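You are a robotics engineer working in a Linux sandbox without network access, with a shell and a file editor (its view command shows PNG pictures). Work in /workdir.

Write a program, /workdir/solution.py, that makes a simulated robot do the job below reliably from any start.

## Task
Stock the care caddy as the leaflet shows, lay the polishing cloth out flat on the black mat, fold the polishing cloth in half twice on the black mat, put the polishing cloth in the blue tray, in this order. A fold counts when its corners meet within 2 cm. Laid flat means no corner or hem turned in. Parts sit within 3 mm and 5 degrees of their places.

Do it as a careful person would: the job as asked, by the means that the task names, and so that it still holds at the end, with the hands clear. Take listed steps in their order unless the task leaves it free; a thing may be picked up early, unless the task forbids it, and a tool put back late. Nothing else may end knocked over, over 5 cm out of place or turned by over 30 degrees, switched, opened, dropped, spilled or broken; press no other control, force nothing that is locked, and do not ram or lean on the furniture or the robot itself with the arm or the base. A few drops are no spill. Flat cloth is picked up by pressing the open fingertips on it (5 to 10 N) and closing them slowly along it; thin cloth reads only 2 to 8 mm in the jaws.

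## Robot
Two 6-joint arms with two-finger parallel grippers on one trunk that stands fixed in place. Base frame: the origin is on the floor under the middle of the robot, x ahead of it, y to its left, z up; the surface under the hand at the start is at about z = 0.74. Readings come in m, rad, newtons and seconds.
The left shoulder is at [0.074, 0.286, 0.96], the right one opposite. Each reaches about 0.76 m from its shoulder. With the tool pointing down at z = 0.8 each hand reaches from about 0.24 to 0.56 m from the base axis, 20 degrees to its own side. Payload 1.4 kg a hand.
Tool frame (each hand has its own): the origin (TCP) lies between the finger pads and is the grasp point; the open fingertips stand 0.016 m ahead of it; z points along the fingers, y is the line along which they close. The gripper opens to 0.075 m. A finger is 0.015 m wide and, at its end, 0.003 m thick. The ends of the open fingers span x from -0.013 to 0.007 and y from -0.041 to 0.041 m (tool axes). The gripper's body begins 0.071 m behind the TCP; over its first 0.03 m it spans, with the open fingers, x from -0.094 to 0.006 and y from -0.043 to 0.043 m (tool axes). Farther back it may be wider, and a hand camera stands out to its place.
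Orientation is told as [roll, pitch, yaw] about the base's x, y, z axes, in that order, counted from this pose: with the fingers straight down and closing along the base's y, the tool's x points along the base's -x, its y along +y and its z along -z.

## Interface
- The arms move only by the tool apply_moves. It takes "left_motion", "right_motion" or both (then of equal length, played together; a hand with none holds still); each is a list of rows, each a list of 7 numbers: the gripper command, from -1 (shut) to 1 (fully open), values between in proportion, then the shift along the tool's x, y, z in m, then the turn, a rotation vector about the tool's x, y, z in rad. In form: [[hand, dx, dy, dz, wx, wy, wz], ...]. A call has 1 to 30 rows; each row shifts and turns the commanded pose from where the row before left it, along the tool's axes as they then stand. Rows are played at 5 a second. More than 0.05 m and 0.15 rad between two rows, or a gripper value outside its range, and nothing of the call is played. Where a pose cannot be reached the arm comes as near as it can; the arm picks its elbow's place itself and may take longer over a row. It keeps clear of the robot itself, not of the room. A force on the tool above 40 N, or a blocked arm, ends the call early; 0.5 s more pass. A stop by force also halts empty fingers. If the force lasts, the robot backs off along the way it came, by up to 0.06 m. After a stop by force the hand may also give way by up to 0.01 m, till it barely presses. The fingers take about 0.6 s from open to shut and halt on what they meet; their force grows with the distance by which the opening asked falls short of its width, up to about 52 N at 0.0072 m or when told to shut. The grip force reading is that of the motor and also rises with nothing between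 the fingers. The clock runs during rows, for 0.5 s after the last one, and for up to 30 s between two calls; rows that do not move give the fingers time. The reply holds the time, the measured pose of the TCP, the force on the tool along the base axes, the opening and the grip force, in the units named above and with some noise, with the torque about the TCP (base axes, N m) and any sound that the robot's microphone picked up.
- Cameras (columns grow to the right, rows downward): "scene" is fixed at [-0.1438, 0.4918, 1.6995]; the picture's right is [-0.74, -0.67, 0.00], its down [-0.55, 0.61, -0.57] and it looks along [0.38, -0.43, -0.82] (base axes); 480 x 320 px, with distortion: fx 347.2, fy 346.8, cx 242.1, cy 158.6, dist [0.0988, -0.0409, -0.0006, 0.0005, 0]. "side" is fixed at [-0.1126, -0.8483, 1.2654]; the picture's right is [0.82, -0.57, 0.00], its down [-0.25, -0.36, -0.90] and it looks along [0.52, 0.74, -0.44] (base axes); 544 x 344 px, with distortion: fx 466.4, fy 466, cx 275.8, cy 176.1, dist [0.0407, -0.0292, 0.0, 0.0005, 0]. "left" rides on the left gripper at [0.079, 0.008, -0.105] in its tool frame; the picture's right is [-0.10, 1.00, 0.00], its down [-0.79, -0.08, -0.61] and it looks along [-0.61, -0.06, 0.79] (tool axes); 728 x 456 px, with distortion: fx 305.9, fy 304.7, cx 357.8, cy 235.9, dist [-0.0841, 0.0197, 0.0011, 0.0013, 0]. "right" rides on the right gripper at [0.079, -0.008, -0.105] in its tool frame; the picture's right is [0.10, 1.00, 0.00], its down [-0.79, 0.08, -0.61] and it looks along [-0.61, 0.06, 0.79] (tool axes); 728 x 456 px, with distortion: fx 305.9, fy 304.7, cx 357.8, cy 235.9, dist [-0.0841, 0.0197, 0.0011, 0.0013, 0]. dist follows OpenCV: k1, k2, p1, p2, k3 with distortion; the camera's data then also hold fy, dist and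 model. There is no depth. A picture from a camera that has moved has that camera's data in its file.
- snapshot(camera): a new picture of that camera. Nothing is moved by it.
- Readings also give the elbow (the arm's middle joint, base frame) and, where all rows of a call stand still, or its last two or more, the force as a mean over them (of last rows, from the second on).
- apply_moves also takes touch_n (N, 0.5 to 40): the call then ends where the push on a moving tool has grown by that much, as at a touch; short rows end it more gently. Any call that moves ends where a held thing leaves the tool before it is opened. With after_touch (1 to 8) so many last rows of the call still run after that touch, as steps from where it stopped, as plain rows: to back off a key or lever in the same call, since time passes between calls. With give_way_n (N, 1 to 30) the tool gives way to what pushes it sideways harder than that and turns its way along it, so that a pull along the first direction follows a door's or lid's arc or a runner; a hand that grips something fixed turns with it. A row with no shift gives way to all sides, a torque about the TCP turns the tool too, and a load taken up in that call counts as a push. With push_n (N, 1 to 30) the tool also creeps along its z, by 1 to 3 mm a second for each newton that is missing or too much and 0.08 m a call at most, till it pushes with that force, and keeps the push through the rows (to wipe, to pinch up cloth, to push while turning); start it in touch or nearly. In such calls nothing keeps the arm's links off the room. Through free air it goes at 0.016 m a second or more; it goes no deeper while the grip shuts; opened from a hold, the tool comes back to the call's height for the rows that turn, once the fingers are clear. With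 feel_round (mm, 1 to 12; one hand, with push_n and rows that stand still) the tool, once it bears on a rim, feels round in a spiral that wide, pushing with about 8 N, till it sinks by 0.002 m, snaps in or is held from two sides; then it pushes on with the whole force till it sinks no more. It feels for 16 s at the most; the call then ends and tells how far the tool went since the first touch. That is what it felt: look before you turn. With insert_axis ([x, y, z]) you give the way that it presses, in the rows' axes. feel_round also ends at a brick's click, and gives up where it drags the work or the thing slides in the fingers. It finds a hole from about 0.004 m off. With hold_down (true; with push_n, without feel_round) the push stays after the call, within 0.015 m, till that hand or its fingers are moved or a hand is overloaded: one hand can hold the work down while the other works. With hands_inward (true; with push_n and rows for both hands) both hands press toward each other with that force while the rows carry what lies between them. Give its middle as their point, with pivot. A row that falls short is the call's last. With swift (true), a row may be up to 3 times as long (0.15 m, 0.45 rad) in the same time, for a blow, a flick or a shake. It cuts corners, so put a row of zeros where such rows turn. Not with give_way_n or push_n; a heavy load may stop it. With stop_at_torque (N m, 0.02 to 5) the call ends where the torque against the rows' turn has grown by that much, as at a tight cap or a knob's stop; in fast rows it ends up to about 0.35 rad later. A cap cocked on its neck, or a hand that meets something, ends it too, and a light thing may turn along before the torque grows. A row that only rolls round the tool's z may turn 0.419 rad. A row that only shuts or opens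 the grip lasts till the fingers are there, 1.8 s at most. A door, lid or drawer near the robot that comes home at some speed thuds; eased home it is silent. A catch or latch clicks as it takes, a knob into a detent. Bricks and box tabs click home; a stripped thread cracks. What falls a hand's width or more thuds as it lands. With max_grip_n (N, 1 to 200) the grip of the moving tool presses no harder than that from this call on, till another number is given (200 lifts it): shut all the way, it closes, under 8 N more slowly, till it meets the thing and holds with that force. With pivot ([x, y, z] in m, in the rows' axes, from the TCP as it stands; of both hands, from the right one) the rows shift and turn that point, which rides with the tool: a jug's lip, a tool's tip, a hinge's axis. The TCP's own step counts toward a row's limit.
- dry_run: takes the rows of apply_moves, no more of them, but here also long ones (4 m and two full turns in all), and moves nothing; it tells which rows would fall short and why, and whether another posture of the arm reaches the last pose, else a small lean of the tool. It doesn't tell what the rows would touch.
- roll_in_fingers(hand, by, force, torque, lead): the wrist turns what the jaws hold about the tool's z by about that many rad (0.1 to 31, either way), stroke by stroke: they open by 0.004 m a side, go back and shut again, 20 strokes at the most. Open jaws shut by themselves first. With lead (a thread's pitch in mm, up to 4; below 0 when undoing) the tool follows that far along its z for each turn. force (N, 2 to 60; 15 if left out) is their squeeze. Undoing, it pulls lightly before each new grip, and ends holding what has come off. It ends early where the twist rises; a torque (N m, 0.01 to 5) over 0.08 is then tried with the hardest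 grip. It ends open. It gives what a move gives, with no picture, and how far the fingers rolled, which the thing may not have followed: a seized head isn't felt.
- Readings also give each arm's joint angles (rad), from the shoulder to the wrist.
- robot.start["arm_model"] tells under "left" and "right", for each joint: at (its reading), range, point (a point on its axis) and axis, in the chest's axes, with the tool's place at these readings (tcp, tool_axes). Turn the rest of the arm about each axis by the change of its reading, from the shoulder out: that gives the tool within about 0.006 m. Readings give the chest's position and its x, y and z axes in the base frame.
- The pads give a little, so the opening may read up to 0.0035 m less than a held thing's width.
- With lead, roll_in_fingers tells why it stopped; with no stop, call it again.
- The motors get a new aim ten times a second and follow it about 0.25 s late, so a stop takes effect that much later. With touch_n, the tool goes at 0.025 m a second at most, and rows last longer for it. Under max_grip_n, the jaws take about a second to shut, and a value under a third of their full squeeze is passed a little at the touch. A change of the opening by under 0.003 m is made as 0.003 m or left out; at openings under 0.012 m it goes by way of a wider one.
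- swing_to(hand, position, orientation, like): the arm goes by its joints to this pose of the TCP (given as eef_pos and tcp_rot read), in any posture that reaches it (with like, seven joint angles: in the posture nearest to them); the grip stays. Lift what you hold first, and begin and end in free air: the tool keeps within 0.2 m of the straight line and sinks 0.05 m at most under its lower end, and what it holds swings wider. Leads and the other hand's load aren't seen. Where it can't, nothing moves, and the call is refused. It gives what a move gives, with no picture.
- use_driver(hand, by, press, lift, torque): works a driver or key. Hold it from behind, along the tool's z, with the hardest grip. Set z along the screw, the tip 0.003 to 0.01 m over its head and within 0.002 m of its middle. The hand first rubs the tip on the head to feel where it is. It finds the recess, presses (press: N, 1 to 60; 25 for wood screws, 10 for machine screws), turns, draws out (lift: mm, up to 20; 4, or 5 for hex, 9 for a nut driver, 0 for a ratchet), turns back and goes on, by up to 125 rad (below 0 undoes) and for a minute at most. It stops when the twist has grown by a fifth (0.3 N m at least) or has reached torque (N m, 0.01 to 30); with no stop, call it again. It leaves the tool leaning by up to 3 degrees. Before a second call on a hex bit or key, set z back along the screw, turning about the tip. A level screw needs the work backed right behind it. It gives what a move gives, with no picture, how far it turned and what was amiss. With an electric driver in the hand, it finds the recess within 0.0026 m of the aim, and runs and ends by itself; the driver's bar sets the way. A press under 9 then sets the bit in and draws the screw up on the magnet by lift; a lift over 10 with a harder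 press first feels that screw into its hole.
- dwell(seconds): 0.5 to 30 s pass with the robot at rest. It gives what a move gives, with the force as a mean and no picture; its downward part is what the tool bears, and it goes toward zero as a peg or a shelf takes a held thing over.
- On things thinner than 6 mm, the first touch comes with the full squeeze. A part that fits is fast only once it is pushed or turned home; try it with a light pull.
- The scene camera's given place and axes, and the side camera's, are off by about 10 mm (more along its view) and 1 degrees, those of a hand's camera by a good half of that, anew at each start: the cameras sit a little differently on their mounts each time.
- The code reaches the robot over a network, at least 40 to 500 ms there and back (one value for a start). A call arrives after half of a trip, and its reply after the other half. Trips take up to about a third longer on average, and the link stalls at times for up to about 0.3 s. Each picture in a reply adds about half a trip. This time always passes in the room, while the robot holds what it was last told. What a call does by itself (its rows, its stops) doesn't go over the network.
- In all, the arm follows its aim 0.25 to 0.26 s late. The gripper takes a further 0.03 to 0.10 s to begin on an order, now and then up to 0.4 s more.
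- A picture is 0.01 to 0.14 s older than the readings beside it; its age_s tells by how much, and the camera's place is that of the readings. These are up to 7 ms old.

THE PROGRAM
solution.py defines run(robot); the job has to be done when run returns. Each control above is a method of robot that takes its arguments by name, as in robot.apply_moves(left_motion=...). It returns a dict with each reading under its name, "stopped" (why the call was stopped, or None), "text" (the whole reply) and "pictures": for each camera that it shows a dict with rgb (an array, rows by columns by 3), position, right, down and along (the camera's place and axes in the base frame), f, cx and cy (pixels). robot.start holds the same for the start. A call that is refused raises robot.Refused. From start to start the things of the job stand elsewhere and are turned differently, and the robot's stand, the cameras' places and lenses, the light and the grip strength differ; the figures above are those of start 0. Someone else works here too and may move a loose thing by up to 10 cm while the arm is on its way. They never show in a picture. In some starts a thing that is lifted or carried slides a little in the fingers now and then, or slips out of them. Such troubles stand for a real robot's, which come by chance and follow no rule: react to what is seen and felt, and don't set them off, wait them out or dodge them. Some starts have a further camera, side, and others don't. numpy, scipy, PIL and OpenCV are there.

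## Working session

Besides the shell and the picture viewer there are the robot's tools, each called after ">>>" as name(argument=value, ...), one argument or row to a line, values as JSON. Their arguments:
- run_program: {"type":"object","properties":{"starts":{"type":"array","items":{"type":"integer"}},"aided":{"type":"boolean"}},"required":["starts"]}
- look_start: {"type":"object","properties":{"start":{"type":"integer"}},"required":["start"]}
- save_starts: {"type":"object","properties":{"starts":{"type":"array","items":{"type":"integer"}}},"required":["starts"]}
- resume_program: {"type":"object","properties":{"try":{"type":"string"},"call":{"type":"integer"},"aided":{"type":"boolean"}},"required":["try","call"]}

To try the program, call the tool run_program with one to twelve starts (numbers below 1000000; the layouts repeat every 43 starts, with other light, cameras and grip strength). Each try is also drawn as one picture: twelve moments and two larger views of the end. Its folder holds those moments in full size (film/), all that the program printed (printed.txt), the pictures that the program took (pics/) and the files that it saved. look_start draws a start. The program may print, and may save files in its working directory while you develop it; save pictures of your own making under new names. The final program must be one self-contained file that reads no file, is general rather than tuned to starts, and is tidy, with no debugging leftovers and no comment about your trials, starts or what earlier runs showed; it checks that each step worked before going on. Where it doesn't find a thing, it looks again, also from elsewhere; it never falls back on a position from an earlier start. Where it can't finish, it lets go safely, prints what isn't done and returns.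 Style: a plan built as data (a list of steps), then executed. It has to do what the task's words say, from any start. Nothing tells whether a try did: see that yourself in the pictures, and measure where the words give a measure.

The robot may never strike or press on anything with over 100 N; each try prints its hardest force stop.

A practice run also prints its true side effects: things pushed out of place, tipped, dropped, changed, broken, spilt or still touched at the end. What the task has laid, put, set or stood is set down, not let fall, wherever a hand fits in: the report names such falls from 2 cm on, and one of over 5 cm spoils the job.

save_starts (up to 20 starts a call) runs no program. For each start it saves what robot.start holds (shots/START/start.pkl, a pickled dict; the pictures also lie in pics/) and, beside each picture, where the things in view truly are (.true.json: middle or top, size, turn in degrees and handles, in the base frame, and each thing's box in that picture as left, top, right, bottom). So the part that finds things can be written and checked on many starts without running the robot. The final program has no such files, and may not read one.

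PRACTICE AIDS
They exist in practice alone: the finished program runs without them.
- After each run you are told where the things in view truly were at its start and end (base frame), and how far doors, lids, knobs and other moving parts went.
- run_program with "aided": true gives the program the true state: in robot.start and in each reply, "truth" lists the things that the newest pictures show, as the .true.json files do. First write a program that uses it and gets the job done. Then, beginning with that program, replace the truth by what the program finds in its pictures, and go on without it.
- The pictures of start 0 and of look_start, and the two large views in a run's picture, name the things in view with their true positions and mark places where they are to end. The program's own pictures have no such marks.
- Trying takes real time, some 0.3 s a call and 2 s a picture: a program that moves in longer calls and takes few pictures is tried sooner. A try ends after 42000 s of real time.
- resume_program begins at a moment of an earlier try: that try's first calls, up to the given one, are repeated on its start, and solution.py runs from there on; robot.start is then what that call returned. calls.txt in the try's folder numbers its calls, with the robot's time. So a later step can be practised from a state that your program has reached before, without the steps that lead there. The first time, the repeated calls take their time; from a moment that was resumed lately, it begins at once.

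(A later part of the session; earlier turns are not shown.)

```bash
cd /workdir; cat src/b_motion.py src/f_cell.py
```

```text
class Trouble(Exception):
    """A step that cannot be finished."""


class Hindered(Trouble):
    """A move that the arms could not make."""


class Hand:
    """What one hand was last told, and what it last read."""

    FRICTION = np.array([0.0035, 0.010, 0.011, 0.007, 0.005, 0.006])

    def __init__(self, start, side):
        self.side = side
        self.sign = 1.0 if side == "left" else -1.0
        self.arm = Kinematics(start, side)
        self.read(start)
        self.goal = self.arm.first.copy()
        self.aim = self.arm.first.copy()
        self.lead = np.zeros(6)
        self.grip = 1.0

    def read(self, reply):
        name = self.side
        self.q = np.array(reply[name + "_joint angles"], float)[Kinematics.JOINTS]
        axes = Rotation.from_euler("xyz", reply[name + "_tcp_rot"]).as_matrix() @ FINGERS_DOWN
        self.pose = frame(axes, reply[name + "_eef_pos"])
        self.width = reply[name + "_gripper_width"]
        self.force = np.array(reply.get(name + "_mean force", reply[name + "_ft_force"]), float)

    def allow_for(self, error):
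        """Takes it that the hand stands this far off its goal, so that the next move makes up for it."""
        self.goal, self.aim = shifted(self.goal, error), shifted(self.aim, error)

    def commands(self, path):
        """For each (pose, grip): the pose to command, led by as much as the joints trail, and that lead."""
        q, lead, result = self.arm.solve(self.goal), self.lead, []
        for pose, _ in path:
            new = self.arm.solve(pose)
            lead = np.clip(lead + 12 * (new - q), -self.FRICTION, self.FRICTION)
            q = new
            result.append((self.arm.forward(q + lead) @ inverse(self.arm.forward(q)) @ pose, lead))
        return result


def grip_for(width):
    return float(np.clip(2 * width / OPEN_WIDTH - 1, -1, 1))


def gap(a, b):
    """Distance and angle between two poses."""
    return np.linalg.norm(a[:3, 3] - b[:3, 3]), np.linalg.norm(rotvec(a[:3, :3].T @ b[:3, :3]))


class Rig:
    """Turns poses in the robot's readings into rows, and keeps track of the commanded poses."""

    def __init__(self, robot):
        self.robot = robot
        self.hands = {side: Hand(robot.start, side) for side in SIDES}
        self.reply = robot.start
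        self.rows_played = self.legs_left = 0

    def take(self, reply):
        self.reply = reply
        for hand in self.hands.values():
            hand.read(reply)
        return reply

    def play(self, paths, **options):
        """Plays lists of (pose, grip), one row each. Returns why it stopped early, or None."""
        count = max(len(path) for path in paths.values())
        for first in range(0, count, 30):
            motions, parts = {}, {}
            for side, path in paths.items():
                hand = self.hands[side]
                part = [(hand.arm.nearest(pose), grip) for pose, grip in (path + path[-1:] * count)[first:min(first + 30, count)]]
                parts[side] = [(*row, *command) for row, command in zip(part, hand.commands(part))]
                rows, last = [], hand.aim
                for _, grip, aim, _ in parts[side]:
                    step = inverse(last) @ aim
                    six = np.r_[step[:3, 3], rotvec(step[:3, :3])]
                    six /= max(1.0, np.linalg.norm(six[:3]) / 0.049, np.linalg.norm(six[3:]) / 0.148)
                    rows.append([float(v) for v in (grip, *six)])
                    last = last @ nudge(six)
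                parts[side][-1] = (*parts[side][-1][:2], last, parts[side][-1][3])
                motions[side + "_motion"] = rows
            reply = self.take(self.robot.apply_moves(**motions, **options))
            why = reply["stopped"] or " ".join(reply[key] for key in reply if "out of reach" in key)
            row = re.search(r"row (\d+)", why)
            played = int(row[1]) - 1 if row else min(29, count - first - 1)
            astray = [self.follow(self.hands[side], part[min(played, len(part) - 1)], options) for side, part in parts.items()]
            if why or any(astray):
                self.rows_played = first + played
                return why or "a hand fell short of its path"
        return None

    def follow(self, hand, row, options):
        """Works out where a call that ended in this row left the commanded pose; true if the hand is far off it."""
        hand.goal, hand.grip, hand.aim, hand.lead = row
        distance, angle = gap(hand.goal, hand.pose)
        astray = angle > 0.1 or (distance > 0.03 + max(hand.force[2], 0.0) / 500 and "push_n" not in options)
        if astray or self.reply["stopped"] or any(key.startswith(hand.side) and "out of reach" in key for key in self.reply):
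            hand.goal, hand.aim, hand.lead = hand.pose.copy(), hand.pose.copy(), np.zeros(6)
        elif "push_n" in options:
            along = hand.goal[:3, 2]
            off = along * (along @ (hand.pose[:3, 3] - hand.goal[:3, 3]))
            hand.goal, hand.aim = shifted(hand.goal, off), shifted(hand.aim, off + 0.002 * along)
        return astray

    def route(self, goals, grips=None, speed=0.2, by_joints=False):
        """Rows that take the hands together through their lists of poses, and the leg that each row is on."""
        paths, legs = {side: [] for side in goals}, []
        last = {side: self.hands[side].goal for side in goals}
        for leg in range(max(len(goal) for goal in goals.values())):
            ends = {side: goal[min(leg, len(goal) - 1)] for side, goal in goals.items()}
            curves = {side: self.curve(self.hands[side], last[side], end, by_joints) for side, end in ends.items()}
            rows = 1
            for curve in curves.values():
                poses = [curve(s) for s in np.linspace(0, 1, 7)]
                distance, angle = 6 * np.max([gap(a, b) for a, b in zip(poses, poses[1:])], axis=0)
                rows = max(rows, math.ceil(distance / min(0.035, speed / 5) - 1e-6), math.ceil(angle / 0.11))
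            for side, curve in curves.items():
                grip = (grips or {}).get(side, self.hands[side].grip)
                paths[side] += [(curve((i + 1) / rows), grip) for i in range(rows)]
            legs += [leg] * rows
            last = ends
        return paths, legs

    @staticmethod
    def curve(hand, a, b, by_joints):
        """The way from pose a to b: straight where the arm can do that, else by its joints."""
        qa, qb = hand.arm.solve(a), hand.arm.solve(b)
        if by_joints or not hand.arm.allows(hand.arm.solve(blend(a, b, 0.5))):
            return lambda s: hand.arm.forward(qa + s * (qb - qa))
        return lambda s: blend(a, b, s)

    def go(self, goals, grips=None, speed=0.2, rest=0, by_joints=False, persist=False, **options):
        """Moves through the poses; with persist, on to the end even if something slips from a hand."""
        goals = {side: goal if isinstance(goal, list) else [goal] for side, goal in goals.items()}
        paths, legs = self.route(goals, grips, speed, by_joints)
        stopped = self.play({side: path + path[-1:] * rest for side, path in paths.items()}, **options)
        leg = legs[min(self.rows_played, len(legs) - 1)]
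        self.legs_left = legs[-1] - leg if stopped else 0
        if persist and stopped and "left the tool" in stopped:
            return self.go({side: goal[min(leg, len(goal) - 1):] for side, goal in goals.items()},
                           grips, speed, rest, by_joints, persist, **options)
        if not stopped and not options:
            for side in goals:
                hand = self.hands[side]
                if hand.pose[2, 3] > MAT_Z + 0.1:
                    turn = rot(0.2 * rotvec(hand.pose[:3, :3] @ hand.goal[:3, :3].T))
                    hand.aim = frame(turn @ hand.aim[:3, :3], hand.aim[:3, 3] + 0.3 * (hand.pose[:3, 3] - hand.goal[:3, 3]))
        return stopped

    def trim(self, sides, within=0.0015, tries=3):
        """Works the hands onto their goals against the joints' friction."""
        for _ in range(tries):
            paths = {}
            for side in sides:
                hand = self.hands[side]
                error = hand.pose[:3, 3] - hand.goal[:3, 3]
                if np.linalg.norm(error) > within and hand.force[2] < 5:
                    paths[side] = [(hand.goal, hand.grip)]
                    hand.allow_for(error)
            if not paths or self.play(paths):
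                return

    def foresee(self, paths):
        """Whether the robot finds every (pose, grip) of these lists in reach, once it has got to the first."""
        motions, count = {}, max(len(path) for path in paths.values())
        for side, path in paths.items():
            path = (path + path[-1:] * count)[:count]
            steps = [inverse(a) @ b for a, (b, _) in zip([self.hands[side].aim] + [pose for pose, _ in path], path)]
            motions[side + "_motion"] = [[float(v) for v in (grip, *step[:3, 3], *rotvec(step[:3, :3]))]
                                         for step, (_, grip) in zip(steps, path)]
        try:
            text = self.robot.dry_run(**motions)["text"]
        except self.robot.Refused:
            return False
        return all(rows.strip() == "1" for rows in re.findall(r"fall short: row ([\d, ]+)", text))

    def picture(self, camera):
        return self.robot.snapshot(camera=camera)["pictures"][camera]


class Cell:
    """The robot in true coordinates: moves, pictures and the lie of the table."""

    def __init__(self, robot):
        self.rig = Rig(robot)
        self.hands = self.rig.hands
        self.calibration = Calibration(self.rig)
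        self.arms = self.calibration.arms
        self.room = Room()
        self.mat = self.tray = self.caddy = None

    def pose(self, side):
        return self.arms[side].now()

    def tips(self, side):
        return tips_of(self.pose(side))

    def radial(self, side, point):
        return heading(np.asarray(point[:2]) - self.hands[side].arm.base[:2])

    def balls(self, side, poses, width):
        arm = self.hands[side].arm
        return arm_balls(arm, arm.solve(poses), width)

    def bulk(self, side, q, width):
        """The arm's balls both where it truly is and where the robot takes it to be, at one posture or several."""
        model = self.arms[side]
        q = np.atleast_2d(q)
        return arm_balls(model.arm, np.stack([q, q - model.bend(model.loads(q.mean(axis=0)), model.errors)]), width)

    def bulk_at(self, side, poses, width):
        return self.bulk(side, self.hands[side].arm.solve(np.array(poses)), width)

    def room_at(self, side, poses, width, skip=()):
        """How much room the arm has at a pose, or at each of several; -1 where it cannot get there."""
        arm = self.hands[side].arm
        q = arm.solve(poses)
        return np.where(self.arms[side].allows(q), self.room.clearance(arm_balls(arm, q, width), skip), -1.0)

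    def leaning(self, side, point, axes, least=0.0, width=0.0):
        """The pose with the fingertips at this point that leans out from these axes no more than it must."""
        leans = least + np.radians(np.arange(0, 86, 5))
        poses = with_tips_at(point, rot(np.outer(leans, level(self.radial(side, point) - math.pi / 2))) @ axes)
        fitting = np.flatnonzero(self.room_at(side, poses, width) > 0.004)
        return poses[fitting[0]] if len(fitting) else None

    def above(self, side, pose, height):
        """A pose drawn back from this one by that height, leaning out if the arm's reach asks for it."""
        back = -height * unit(pose[:3, 2] - UP)
        found = self.leaning(side, tips_of(pose) + back, pose[:3, :3])
        return self.hands[side].arm.nearest(shifted(pose, back)) if found is None else found

    def stance(self, side, point, yaw=None, least=0.0):
        yaw = self.radial(side, point) if yaw is None else yaw
        pose = self.leaning(side, np.array(point, float), tool_axes(yaw), least)
        if pose is None:
            raise Hindered(f"the {side} hand cannot reach {np.round(point, 2)}")
        return pose

    def home(self, side):
        middle = 0.0 if self.mat is None else self.mat.place[1]
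        return self.stance(side, [0.27, middle + self.hands[side].sign * 0.42, 0.98])

    def move(self, goals, grips=None, **options):
        """Moves the hands to true poses, or through lists of them. Returns why it stopped early, or None."""
        readings = {side: [self.arms[side].reading_for(pose) for pose in (goal if isinstance(goal, list) else [goal])]
                    for side, goal in goals.items()}
        return self.rig.go(readings, grips, **options)

    def can(self, ways, width):
        """Whether the robot itself would let the hands through these poses; a hand with none goes home."""
        paths = {}
        for side in SIDES:
            way = ways.get(side, [self.home(side)])
            point = tips_of(way[0])
            way = [self.stance(side, [max(point[0], 0.28), point[1], max(point[2], 0.88)])] + way
            paths[side] = [(self.arms[side].reading_for(pose), grip_for(width)) for pose in way]
        return self.rig.foresee(paths)

    def shift(self, shifts, grips=None, **options):
        return self.rig.go({side: shifted(self.hands[side].goal, by) for side, by in shifts.items()}, grips, **options)

    def bend(self, side, changes, **options):
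        """Turns joints by each of these changes in turn, leaving the others where friction holds them."""
        hand = self.hands[side]
        return self.rig.go({side: list(hand.arm.forward(hand.arm.solve(hand.goal) + np.array(changes)))}, **options)

    def ground(self, point):
        return MAT_Z if np.all(np.abs(apply(inverse(level_frame(self.mat.place)), point)[:2]) < MAT_HALF) else TABLE_Z

    def set_grips(self, grips, rows=1):
        paths = {}
        for side, grip in grips.items():
            hand = self.hands[side]
            paths[side] = [(hand.goal, g) for g in np.linspace(hand.grip, grip, rows + 1)[1:]]
        return self.rig.play(paths)

    def sweep(self, side, poses):
        """The arm's postures all along its way, by its joints, through these poses."""
        q = self.hands[side].arm.solve(np.array(poses))
        return np.vstack([np.linspace(a, b, 12) for a, b in zip(q, q[1:])])

    def way(self, side, start, goal, width):
        """The shortest of a few ways between two poses that keeps clear of the room."""
        ways = [[goal]]
        for height in (0.86, 0.92, 0.98):
            up, over = [self.leaning(side, at_height(tips_of(pose), max(height, tips_of(pose)[2])), pose[:3, :3], width=width)
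                        for pose in (start, goal)]
            ways += [[pose for pose in via if pose is not None] + [goal] for via in ([up], [over], [up, over])]
        ways.append(ways[-1][:1] + [self.home(side)] + ways[-1][1:])
        rooms = []
        for way in ways:
            room = self.room.clearance(arm_balls(self.hands[side].arm, self.sweep(side, [start] + way), width))
            if room.min() > min(0.02, room[0], room[-1]) - 0.002:
                return way
            rooms.append(room.min())
        return ways[int(np.argmax(rooms))]

    def schedule(self, goals, widths):
        """Stages, each a way for one hand or both, that take the hands to their goals clear of each other."""
        orders = [[goals]] + [[{side: goals[side]} for side in order] for order in (list(goals), list(goals)[::-1])]
        for side in SIDES:
            orders.append([{side: self.home(side)}] + [{s: goals[s]} for s in (other_side(side), side) if s in goals])
        tried = []
        for order in orders:
            now, stages, room = {side: self.pose(side) for side in SIDES}, [], []
            for stage in order:
                ways = {side: self.way(side, now[side], goal, widths[side]) for side, goal in stage.items()}
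                legs = max(len(way) for way in ways.values())
                ends = {**now, **stage}
                sweeps = [self.sweep(side, ([now[side]] + ways.get(side, []) + [ends[side]] * legs)[:legs + 1]) for side in SIDES]
                room += list(between(*[self.bulk(side, q, widths[side]) for side, q in zip(SIDES, sweeps)]).min(axis=0))
                now = ends
                stages.append(ways)
            if min(room) > min(0.015, room[0], room[-1]) - 0.002:
                return stages
            tried.append((min(room), stages))
        return max(tried, key=lambda t: t[0])[1]

    def travel(self, goals, widths=None, speed=0.25, rest=0):
        """Takes the hands through free air to these poses, with their fingers at these widths."""
        grips = {side: grip_for(width) for side, width in (widths or {}).items()}
        for _ in range(3):
            spans = {side: max(hand.width, (widths or {}).get(side, 0.0)) for side, hand in self.hands.items()}
            for stage in self.schedule(goals, spans):
                if self.move(stage, grips, speed=speed, rest=rest, by_joints=True, persist=True):
                    self.shift({side: [0, hand.sign * 0.03, 0.02] for side, hand in self.hands.items()})
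                    break
            if all(np.dot(gap(self.pose(side), goal), (1, 0.2)) < 0.03 for side, goal in goals.items()):
                return
        raise Hindered("a hand could not get to where it was sent")

    def withdraw(self):
        self.travel({side: self.home(side) for side in SIDES}, dict.fromkeys(SIDES, OPEN_WIDTH))

    def is_withdrawn(self):
        return all(gap(self.pose(side), self.home(side))[0] < 0.04 for side in SIDES)

    def look(self, side):
        view = self.arms[side].adopt(View(self.rig.picture(side)))
        other = other_side(side)
        view.hide_balls(*self.balls(other, self.pose(other), self.hands[other].width))
        view.hide_ledge(TRUNK_X + 0.006, TRUNK_Z)
        return view

    def look_at(self, side, point, back, height, yaw=0.0):
        """A picture taken with the open hand this far short of a point, at this height over the table."""
        point = at_height(point, TABLE_Z + height) - back * level(yaw)
        with contextlib.suppress(Hindered):
            self.travel({side: self.stance(side, [max(point[0], 0.25), *point[1:]], yaw)}, {side: OPEN_WIDTH}, rest=1)
        return self.look(side)

    def learn(self, views, landmarks, reaches=(12, 6, 3)):
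        """Fits the arms' errors anew, with what these pictures show of the landmarks."""
        for view in views:
            for landmark in landmarks:
                seen = sight(view, landmark, landmark.place, reaches, [0.01] * 3 + [0.02] * 3)
                if seen and seen[2] > 0.5:
                    self.calibration.note(view, landmark, *seen[:2], landmark.place)
        self.calibration.refit()
        for view in views:
            self.arms[view.side].settle(view)

    def find(self, kind, side, views, hidden=False):
        """The tray or the caddy, on this hand's side of the mat; looks from other places if these pictures do not show it."""
        centre = self.mat.place[:2] + [0.0, self.hands[side].sign * 0.34]
        stances = [(0.03, 0.28, 0.0), (0.1, 0.3, 0.5), (0.1, 0.3, -0.5), (-0.08, 0.24, 0.0)]
        while True:
            score, found = max([(0.0, None)] + [locate(view, kind, centre, 0.19, 30, hidden) for view in views], key=lambda f: f[0])
            if score > 0.3:
                self.room.things[kind.name] = (Rim if kind is Tray else Block)(*found.box())
                return found
            if not stances:
                raise Trouble(f"the {kind.name} was not found")
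            views, hidden = [self.look_at(side, centre, *stances.pop(0))], False

    def find_mat(self):
        views = [self.arms[side].adopt(View(self.rig.robot.start["pictures"][side])) for side in SIDES]
        for side in SIDES + (None,):
            score, place = max((match_rectangle(view, Mat, (0.42, 0.0), 0.25) for view in views), key=lambda m: m[0])
            if score > 0.9:
                self.mat = Mat(place)
                return views
            if side is None:
                raise Trouble("the black mat was not found")
            sign = self.hands[side].sign
            views.append(self.look_at(side, [0.4, sign * 0.12], 0.08, 0.3, -sign * 0.5))

    def survey(self):
        """Finds the mat, learns both arms' errors from views of it, and finds what stands round it."""
        views = self.find_mat()
        middle = self.mat.place
        for back, out, z, lean, turn in [(0.10, 0.20, 0.95, 0, -45), (0.12, 0.13, 1.06, 15, -10),
                                         (0.16, 0.14, 0.93, 0, 30), (-0.02, 0.20, 0.95, 0, -55)]:
            goals = {}
            for side, hand in self.hands.items():
                point = [max(middle[0] - back, 0.27), middle[1] + hand.sign * out, z - 0.016]
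                yaw = self.radial(side, point) + hand.sign * math.radians(turn)
                goals[side] = self.stance(side, point, yaw, math.radians(lean))
            self.travel(goals, rest=1)
            views += [self.look(side) for side in SIDES]
        for view in views:
            score, place = match_rectangle(view, Mat, middle, 0.06)
            seen = score > 0.9 and sight(view, self.mat, place, (25, 14, 8, 4, 3), [0.02] * 3 + [0.05] * 3)
            if seen and seen[2] > 0.5:
                self.calibration.note(view, self.mat, *seen[:2], place)
        self.learn(views, [])
        self.calibration.sightings.clear()
        self.learn(views, [self.mat])
        score, foot = match_leaflet(views, self.mat)
        if score < 0.4:
            score, foot = match_leaflet(views + [self.look_at("right", middle, 0.08, 0.3, 0.0)], self.mat)
        if score >= 0.4:
            sheet = frame(rot(foot[2] * UP) @ rot([0, 0.32, 0]), at_height(foot, TABLE_Z))
            self.room.things["leaflet"] = Block(sheet @ frame(np.eye(3), [0.045, 0, 0.14]), (0.05, LEAFLET_WIDTH / 2 + 0.02, 0.15))
        for side, hand in self.hands.items():
            beside = frame(np.eye(3), [0.5, self.mat.place[1] + hand.sign * 0.79, 0.72])
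            self.room.things[side + " bench"] = Block(beside, (0.4, 0.2, 0.1))
        self.tray = self.find(Tray, "left", views)
        self.caddy = self.find(Caddy, "right", views)
```

```bash
cd /workdir; cat src/g_cloth_sight.py src/h_cloth_hands.py
```

```text
class Tip:
    """A pointed place on the cloth's outline, the way into the cloth from it, and the chance that it is a corner."""

    def __init__(self, point, inward, index, chance=1.0):
        self.point, self.inward, self.index, self.chance = point, inward, index, chance


class Footprint:
    """The cloth as seen from above, put together from pictures."""

    def __init__(self, views, centre, half, z, things=(), step=0.001, walls=()):
        self.views, self.grid, self.step = views, level_grid([*centre[:2], 0], (half, half), step, z), step
        lowest = np.full(self.grid.shape[:2], np.inf, np.float32)
        for view in views:
            pixels = view.project(self.grid)
            hidden = np.any([view.hidden] + [view.covered_by(thing.corners(), 4) for thing in things], axis=0)
            seen = sample((~hidden).astype(np.float32), pixels) > 0.99
            lowest = np.where(seen, np.minimum(lowest, sample(view.cached(clothiness), pixels)), lowest)
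        for wall in walls:
            lowest[wall.distance(self.grid) < 0] = 0
        self.known = np.isfinite(lowest)
        mask = cv2.morphologyEx((self.known & (lowest > 1)).astype(np.uint8), cv2.MORPH_OPEN, None)
        count, labels, stats, _ = cv2.connectedComponentsWithStats(mask)
        self.area, self.middle, self.outline, self.free = 0.0, np.array(centre), np.zeros((0, 3)), np.zeros(0, bool)
        if count > 1:
            self.mask = ndimage.binary_fill_holes(labels == 1 + np.argmax(stats[1:, cv2.CC_STAT_AREA]))
            self.area = self.mask.sum() * step ** 2
            self.middle = self.grid[self.mask].mean(axis=0)
            self.trace()

    def trace(self):
        """The outline, anticlockwise at even steps, and which of its points are truly the cloth's edge."""
        contour = max(cv2.findContours(self.mask.astype(np.uint8), cv2.RETR_EXTERNAL, cv2.CHAIN_APPROX_NONE)[0], key=len)[:, 0]
        free = ndimage.binary_erosion(self.known, iterations=3)[contour[:, 1], contour[:, 0]]
        points = ndimage.gaussian_filter1d(self.grid[contour[:, 1], contour[:, 0]], 1.0, axis=0, mode="wrap")
        if np.cross(points - self.middle, np.roll(points, -1, axis=0) - self.middle)[:, 2].sum() < 0:
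            points, free = points[::-1], free[::-1]
        run = np.r_[0, np.cumsum(np.linalg.norm(np.diff(points, axis=0, append=points[:1]), axis=1))]
        at = np.arange(0, run[-1], self.step)
        self.outline = np.column_stack([np.interp(at, run, np.r_[column, column[0]]) for column in points.T])
        self.free = np.interp(at, run, np.r_[free, free[0]]) > 0.99

    def at(self, index):
        return self.outline[index % len(self.outline)]

    def straight_run(self, index, way, tolerance=0.004):
        """For how many steps the outline runs straight on from a point."""
        best = 0
        for length in range(20, min(320, len(self.outline) // 2), 5):
            piece = self.at(index + way * np.arange(3, length))
            if np.ptp(piece @ np.cross(UP, unit(piece[-1] - piece[0]))) > tolerance + 0.02 * length * self.step:
                break
            best = length
        return best

    def tips(self, span=22, widest=2.3):
        if len(self.outline) < 6 * span:
            return []
        back, ahead = (np.roll(self.outline, k, axis=0) - self.outline for k in (span, -span))
        angles = np.arctan2(np.cross(ahead, back)[:, 2], np.sum(ahead * back, axis=1)) % (2 * math.pi)
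        sharpest = angles == ndimage.minimum_filter1d(angles, 2 * span + 1, mode="wrap")
        clear = ndimage.minimum_filter1d(self.free, span + 1, mode="wrap")
        found = []
        for i in np.flatnonzero(sharpest & clear & (angles < widest)):
            inward = unit(unit(back[i]) + unit(ahead[i]))
            index = i - 8 + np.argmin(self.at(i + np.arange(-8, 9)) @ inward)
            around = self.mask[np.linalg.norm(self.grid - self.at(index), axis=2) < 0.05].mean()
            odds = math.exp(3.8 - 15.5 * around - 2.6 * max(angles[i] - 1.7, 0) + 34 * self.area)
            found.append(Tip(self.at(index), inward, index, odds / (1 + odds)))
        return found

    def hem_chance(self, first, second):
        """The chance that two tips are the ends of one hem."""
        length, count = apart(first.point, second.point), len(self.outline)
        run = abs(wrap(first.index - second.index, count)) * self.step
        beside = (self.outline - first.point) @ np.cross(UP, unit(second.point - first.point))
        odds = 4 * first.chance * second.chance * math.exp(
            -18 * min(beside.max(), -beside.min()) - 40 * max(run - 0.3, 0) - 10 * max(0.26 - length, 0) - 89 * max(length - 0.285, 0))
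        return odds / (1 + odds)

    def ruffle(self, near, within=0.2):
        """How far in from the outline the pictures show hems or pleats on the cloth near a place."""
        depth, found = ndimage.distance_transform_edt(self.mask) * self.step, [0.0]
        zone, rank = self.mask & (np.linalg.norm((self.grid - near)[..., :2], axis=2) < within), min(round(350 * within), 40)
        for view in self.views:
            pixels = view.project(self.grid)
            cloth = (sample((~view.hidden).astype(np.float32), pixels) > 0.99) & (sample(view.cached(clothiness), pixels) > 0.7)
            edges = ndimage.gaussian_gradient_magnitude(sample(view.cached(shading), pixels), 1.0) > 0.016
            found += list(np.sort(depth[edges & ndimage.binary_erosion(cloth, iterations=6) & zone])[-rank - 1:-rank])
        return max(found)

    def bluntness(self, near, inward, depth=0.01):
        """How much seems cut off the square corner near a place."""
        offsets = self.grid[self.mask] - near
        within = offsets[np.linalg.norm(offsets, axis=1) < 0.06] @ inward
        return np.sum(within < within.min() + depth) * self.step ** 2 / (2 * depth) - depth / 2 if len(within) else 0.06

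    def outermost(self, near, outward, within=0.045):
        """The point of the cloth's edge near a place that lies farthest in a direction, or None if it is not in view."""
        close = np.flatnonzero(np.linalg.norm((self.outline - near)[:, :2], axis=1) < within)
        index = close[np.argmax(self.outline[close] @ outward)] if len(close) else None
        return self.outline[index] if index is not None and self.free[index] and apart(self.outline[index], near) < within - 0.003 else None


class Quad:
    """The four straight sides that best fit a footprint; its corners go anticlockwise from the near right one."""

    def __init__(self, footprint):
        outline = footprint.outline
        box = cv2.boxPoints(cv2.minAreaRect((outline[:, :2] * 1000).astype(np.float32))) / 1000
        box = np.column_stack([box, outline[:4, 2]])
        box = box[np.argsort(heading(box - box.mean(axis=0)))]
        lines, self.dent = [], 0.0
        for start, end, last in zip(box, np.roll(box, -1, axis=0), np.roll(box, 1, axis=0)):
            along, across = [(outline - start) @ way / (way @ way) for way in (end - start, last - start)]
            on_side = (np.abs(along - 0.5) < 0.36) & (across < 0.5)
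            slope, offset = np.polyfit(along[on_side], across[on_side], 1) if on_side.sum() > 10 else (0, 0)
            lines.append(np.cross(*[at_height(start + s * (end - start) + (offset + slope * s) * (last - start), 1) for s in (0, 1)]))
            self.dent = max(self.dent, np.max((across - offset - slope * along)[on_side], initial=0) * apart(start, last))
        meetings = np.cross(lines, np.roll(lines, 1, axis=0))
        self.corners = np.array([at_height(point / point[2], box[0, 2]) for point in meetings])
        self.middle = self.corners.mean(axis=0)
        edges = np.roll(self.corners, -1, axis=0) - self.corners
        self.sides = np.linalg.norm(edges, axis=1)
        self.inwards = np.array([unit(unit(after) - unit(before)) for after, before in zip(edges, np.roll(edges, 1, axis=0))])
        self.missing = np.array([np.min((outline - corner) @ inward) for corner, inward in zip(self.corners, self.inwards)])
        self.blunt = np.array([footprint.bluntness(corner, inward) for corner, inward in zip(self.corners, self.inwards)])
        self.yaw = heading(edges[0] - edges[2] + np.cross(edges[1] - edges[3], UP))
        self.size = np.array([self.sides[::2].mean(), self.sides[1::2].mean()])
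        self.box = np.array([apart(*box[:2]), apart(*box[1:3])])
        self.fill = footprint.area / self.box.prod()


def shading(rgb):
    return log_colours(rgb, 0.7)[..., :2].mean(axis=2)


def clothiness(rgb):
    """Over 1 where the picture shows the yellow cloth."""
    yellow = yellowness(rgb)
    logs = log_colours(rgb)
    tint = np.median(np.append(yellow[(np.abs(yellow) < 0.25) & (np.abs(greenness(rgb)) < 0.1)], 0.0))
    glare = np.clip((np.exp(logs[..., :2].min(axis=2)) - 215) / 30, 0, 1)
    needed = 0.30 - 0.24 * glare
    return (np.minimum((yellow - tint) / needed, 3) * (logs[..., 0] > logs[..., 1] - 0.1)).astype(np.float32)


class Grasp:
    """A place to pinch the cloth, the way into the cloth from there, and the tip that it was measured from."""

    def __init__(self, point, inward, tip=None):
        self.point, self.inward, self.tip = np.array(point, float), inward, tip


class Track:
    """One hand's way with the cloth: its poses from the pinch on, and how far it turns on the way."""

    def __init__(self, side, grasp, cost, poses, turn=0.0):
        self.side, self.grasp, self.cost, self.poses, self.turn = side, grasp, cost, poses, turn
        self.bulk = None

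    def inward(self):
        return rot(self.turn * UP) @ self.grasp.inward


class ClothHands:
    """Finding the cloth, and pinching, sliding and releasing it."""

    WIDTH, FORCE, DEPTH = 0.045, 7.0, 0.026

    def __init__(self, cell):
        self.cell, self.hands = cell, cell.hands
        self.seen = self.quad = None

    @property
    def middle(self):
        return at_height(self.cell.mat.place, MAT_Z)

    def on_ground(self, point):
        return at_height(point, self.cell.ground(point))

    def footprint(self, views, centre, half, step=0.001):
        things, walls = [[thing for name, thing in self.cell.room.things.items() if name in names] for names in ([*HOLES, "caddy"], ["leaflet"])]
        return Footprint(views, centre, half, self.cell.ground(centre) + 0.003, things, step, walls)

    def close_up(self, side, centre, half=0.1):
        return self.footprint([self.cell.look(side)], centre, half)

    @staticmethod
    def tip_in(cloth, near, outward, within=0.045):
        tip = cloth.outermost(near, outward, within)
        if tip is None:
            raise Hindered("the cloth is not where it was seen")
        return tip

    def view_of_mat(self, side):
        """A picture, set right by the mat's edges where it shows them."""
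        view, mat = self.cell.look(side), self.cell.mat
        cloth = ndimage.binary_dilation(view.cached(clothiness) > 0.7, iterations=6)
        seen = sight(view, mat, mat.place, (10, 5, 3), [0.008] * 3 + [0.015] * 3, cloth)
        if seen and seen[2] > 0.6:
            view.pose = view.tool @ nudge(seen[0]) @ view.mount
        return view

    def look_round(self, centre, views):
        """The cloth near this point, from as many more pictures as it takes to see all its edge."""
        side = "left" if centre[1] > self.middle[1] else "right"
        for back, yaw in [(0.16, -0.35), (0.13, 0.45), (0.05, -1.1), (0.05, 1.1)]:
            views = views + [self.cell.look_at(side, centre, back, 0.22, yaw)]
            cloth = self.footprint(views, centre, 0.26)
            if len(views) > 1 and cloth.free.all():
                break
        return cloth

    def find(self):
        """Looks for the cloth on the mat, and round the mat if it is not there."""
        cell, (x, y, _) = self.cell, self.middle
        with contextlib.suppress(Hindered):
            cell.travel({side: cell.stance(side, [max(x - 0.06, 0.27), y + hand.sign * 0.21, 1.06], -hand.sign * 0.9)
                         for side, hand in self.hands.items()}, dict.fromkeys(SIDES, OPEN_WIDTH), rest=1)
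        views = [self.view_of_mat(side) for side in SIDES]
        rough = self.footprint(views, self.middle, 0.56, 0.004)
        places = [rough.middle] * bool(rough.area > 0.006) + list(self.middle + [[0.12, 0.36, 0], [-0.1, 0.36, 0], [0, -0.3, 0], [-0.15, 0, 0]])
        for place in places:
            on_mat = cell.ground(place) == MAT_Z
            self.seen = self.footprint(views, place, 0.28)
            if not (on_mat and self.seen.area > 0.006 and self.seen.free.all()):
                self.seen = self.look_round(place, views * on_mat)
            if self.seen.area > 0.006:
                self.quad = Quad(self.seen)
                return
        raise Trouble("the polishing cloth was not found")

    def on_mat(self):
        return bool(np.all(np.abs(apply(inverse(level_frame(self.cell.mat.place)), self.seen.outline)[:, :2]) < MAT_HALF))

    def holds(self, side):
        return self.hands[side].grip < -0.9 and 0.0005 < self.hands[side].width < 0.03

    def on_table(self, side, points, yaws, width):
        """For each yaw, the least lean (nan if there is none) at which both fingertips can stand on this point, or on each of several."""
        leans, fitting = np.radians([0, 8, 16, -8, 24, 32, -16, 40]), True
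        for point in np.atleast_2d(points):
            poses = with_tips_at(point, tool_axes(np.asarray(yaws, float)[:, None], leans))
            beyond = shifted(poses, 0.025 * UP + 0.012 * level(self.cell.radial(side, point)))
            fitting &= (self.cell.room_at(side, poses, width + 0.005) > 0.002) & (self.cell.room_at(side, beyond, width) > 0.002)
        return np.where(fitting.any(axis=1), leans[fitting.argmax(axis=1)], np.nan)

    def options(self, side, points, ridge, width=WIDTH):
        """Ways to set the fingers on these points, as (cost, yaw, lean); best with the ridge between them along that heading."""
        radial = self.cell.radial(side, np.atleast_2d(points)[0])
        yaws = radial + wrap(ridge - radial + np.radians(np.arange(0, 360, 15)))
        return sorted((0.5 * abs(wrap(yaw - ridge, math.pi)) + 0.8 * abs(lean) + 0.1 * abs(yaw - radial), yaw, lean)
                      for yaw, lean in zip(yaws, self.on_table(side, points, yaws, width)) if np.isfinite(lean))

    def along(self, side, stations, yaw, lean, turn):
        """Poses through stations (point, share of the turn done); the last stands on the table. None if out of reach."""
        poses = []
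        for point, share in stations[:-1]:
            poses.append(self.cell.leaning(side, point, tool_axes(yaw + share * turn, lean * max(0.0, 1 - 2 * share))))
            if poses[-1] is None:
                return None
        end = stations[-1][0]
        last = self.on_table(side, end, [yaw + turn], 0.03)[0]
        if np.isfinite(last):
            return poses + [with_tips_at(end, tool_axes(yaw + turn, last))]
        last = self.cell.leaning(side, end + 0.008 * UP, tool_axes(yaw + turn), width=0.03)
        return None if last is None else poses + [last]

    def track(self, side, grasp, option, stations, turn=0.0):
        cost, yaw, lean = option
        poses = self.along(side, stations, yaw, lean, turn) if stations else []
        if poses is None:
            return None
        poses = [with_tips_at(grasp.point, tool_axes(yaw, lean))] + poses
        return Track(side, grasp, cost + 0.8 * math.acos(min(1.0, -poses[-1][2, 2])) + 3 * abs(poses[-1][2, 1]), poses, turn)

    def teams(self, tracks, count=3):
        """The cheapest few choices (cost, a track for each hand that has any) in which the arms keep clear of each other."""
        waiting = {side: [Track(side, None, 0.0, [self.cell.home(side)])] for side in SIDES if side not in tracks}
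        pairs = itertools.product(*[filter(None, {**tracks, **waiting}[side]) for side in SIDES])
        found = []
        for pair in sorted(pairs, key=lambda pair: pair[0].cost + pair[1].cost):
            for track in pair:
                track.bulk = track.bulk or self.cell.bulk_at(track.side, track.poses, self.WIDTH)
            if between(pair[0].bulk, pair[1].bulk).min() > 0.012:
                found.append((pair[0].cost + pair[1].cost, [track for track in pair if track.grasp]))
                if len(found) == count:
                    break
        return found

    def pick(self, teams, width=WIDTH):
        """The cheapest of these teams that the robot itself lets through."""
        for _, team in sorted(teams, key=lambda team: team[0])[:8]:
            closer = {track.side: [0, -0.015 * self.hands[track.side].sign * (len(team) - 1), 0] for track in team}
            if self.cell.can({track.side: [shifted(track.poses[0], closer[track.side])] + track.poses for track in team}, width):
                return team
        raise Hindered("the hands cannot get at the cloth there")

    def hover(self, poses, width, height=0.065):
        """Brings the fingers over these poses at that width; a hand with none goes home."""
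        cell = self.cell
        goals = {side: cell.above(side, poses[side], height) if side in poses else cell.home(side) for side in SIDES}
        cell.travel(goals, dict.fromkeys(poses, width), rest=1)

    def approach(self, poses):
        """Brings the fingertips exactly over these poses, close above the cloth."""
        self.cell.move({side: [raised(pose, 0.018), raised(pose, 0.009)] for side, pose in poses.items()}, speed=0.12, rest=1)
        self.cell.rig.trim(list(poses))

    def bear(self, poses, force):
        """Leans on both fingertips alike with about this force, and holds back as much as the loaded arm would slide outward."""
        for last in (False, True):
            goals = {}
            for side, pose in poses.items():
                hand, now = self.hands[side], self.cell.pose(side)
                over, outward = hand.force[2] - force, level(self.cell.radial(side, now[:3, 3]))
                slide = last * np.clip(0.026 * now[:3, 2] @ outward, 0.002, 0.007) * outward
                turn = rot((rotvec(pose[:3, :3] @ now[:3, :3].T) @ now[:3, 0]) * now[:3, 0])
                rise = np.clip(over / (1200 if over > 0 else 450), -0.012, 0.012)
                goals[side] = with_tips_at(tips_of(hand.goal) + rise * UP - slide, turn @ hand.goal[:3, :3])
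            self.cell.rig.go(goals, rest=1)

    def touch(self, poses, force):
        """Lets the shut fingertips creep down at these poses till they bear on the cloth."""
        self.approach(poses)
        self.cell.move({side: raised(pose, 0.002) for side, pose in poses.items()}, speed=0.12)
        self.cell.rig.play({side: [(self.hands[side].goal, -1.0)] * 4 for side in poses}, push_n=force)

    def gather(self, sides, width):
        """Closes the pressed fingers slowly along the cloth."""
        hands = {side: self.hands[side] for side in sides}
        grips = [grip_for(w) for w in np.linspace(width, 0.006, round(width / 0.009))] + [-1.0]
        for _ in range(2):
            if not self.cell.rig.play({side: [(hand.goal, grip) for grip in grips if grip <= max(hand.grip, -1.0)] for side, hand in hands.items()}):
                break

    def take_up(self, poses, lift):
        """Lifts the shut fingers from these poses. Returns the hands that hold the cloth."""
        goals = {side: raised(pose, lift) if lift < 0.02 else self.cell.above(side, pose, lift) for side, pose in poses.items()}
        self.cell.move(goals, dict.fromkeys(poses, -1.0), speed=0.12, persist=True)
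        return [side for side in poses if self.holds(side)]

    def press(self, poses, force):
        self.approach(poses)
        self.cell.move(poses, speed=0.12, rest=2)
        self.bear(poses, force)

    def pinch(self, poses, width=WIDTH, force=FORCE, lift=0.04):
        """Presses the open fingertips on the cloth, closes them and lifts a little. Returns the hands that hold it."""
        self.press(poses, force)
        self.gather(poses, width)
        say('   pinch', {side: round(self.hands[side].width * 1000, 1) for side in poses}, 'W', width)
        return self.take_up(poses, lift)

    def carry(self, ways, speed=0.13):
        """Takes the hands through these poses, and on past any that they cannot quite reach."""
        while self.cell.move(ways, speed=speed, persist=True) and self.cell.rig.legs_left:
            ways = {side: way[-self.cell.rig.legs_left:] for side, way in ways.items()}

    def lower(self, sides):
        """Brings those of these hands that hold the cloth in the air over the mat, and down."""
        cell, ways = self.cell, {}
        for side in sides:
            point = cell.tips(side)
            if self.holds(side) and point[2] > MAT_Z + 0.03:
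                spot = np.clip(point, np.maximum(self.middle - 0.16, [0.3, -1, 0]), self.middle + 0.16)
                ways[side] = [cell.stance(side, at_height(spot, z), heading(cell.pose(side)[:3, 1]) - math.pi / 2) for z in (point[2], MAT_Z + 0.008)]
        if ways:
            self.carry(ways)

    def lift_off(self, sides):
        self.cell.move({side: self.cell.above(side, self.cell.pose(side), 0.06) for side in sides}, persist=True)

    def let_go(self, inwards, width=WIDTH, wipe=0.0):
        """Opens the fingers on the table, the inner one staying where it is; wipes outward by so much, and lifts them."""
        cell, paths = self.cell, {}
        self.lower(inwards)
        for side, inward in inwards.items():
            closing = cell.pose(side)[:3, 1] * [1, 1, 0]
            away = -width / 2 * (closing @ inward) * closing
            paths[side] = [(shifted(self.hands[side].goal, share * away), grip_for(share * width)) for share in (0.25, 0.5, 0.75, 1, 1)]
        if cell.rig.play(paths):
            cell.set_grips(dict.fromkeys(inwards, grip_for(width)), 3)
        if wipe:
            cell.shift({side: 0.006 * UP - wipe * inward for side, inward in inwards.items()}, speed=0.06)
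        self.lift_off(inwards)

    def put_down(self):
        """Lowers whatever the hands hold to the mat, and opens them."""
        holding = [side for side in SIDES if self.holds(side)]
        if holding:
            self.let_go(dict.fromkeys(holding, np.zeros(3)))

    def strokes(self, side, start, end, yaw=None):
        """Tracks on which the shut fingertips slide along the table from start to end, best at this yaw."""
        return [Track(side, Grasp(start, unit(start - end)), cost, [with_tips_at(point, tool_axes(yaw, lean)) for point in (start, end)])
                for cost, yaw, lean in self.options(side, [start, end], self.cell.radial(side, start) if yaw is None else yaw, 0.01)[:9]]

    def slide(self, team, force=4.0):
        """Presses the shut fingertips on the cloth and draws it along their tracks."""
        self.hover({track.side: track.poses[0] for track in team}, 0.0, 0.035)
        self.touch({track.side: track.poses[0] for track in team}, force)
        self.cell.shift({track.side: (track.poses[1] - track.poses[0])[:3, 3] for track in team}, speed=0.06, push_n=force)
        self.lift_off([track.side for track in team])

    def drag(self, sides, start, by):
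        """One of these hands draws the cloth along from a point."""
        start = at_height(start, MAT_Z)
        self.slide(self.pick([team for side in sides for team in self.teams({side: self.strokes(side, start, start + by)})], 0.0))
```

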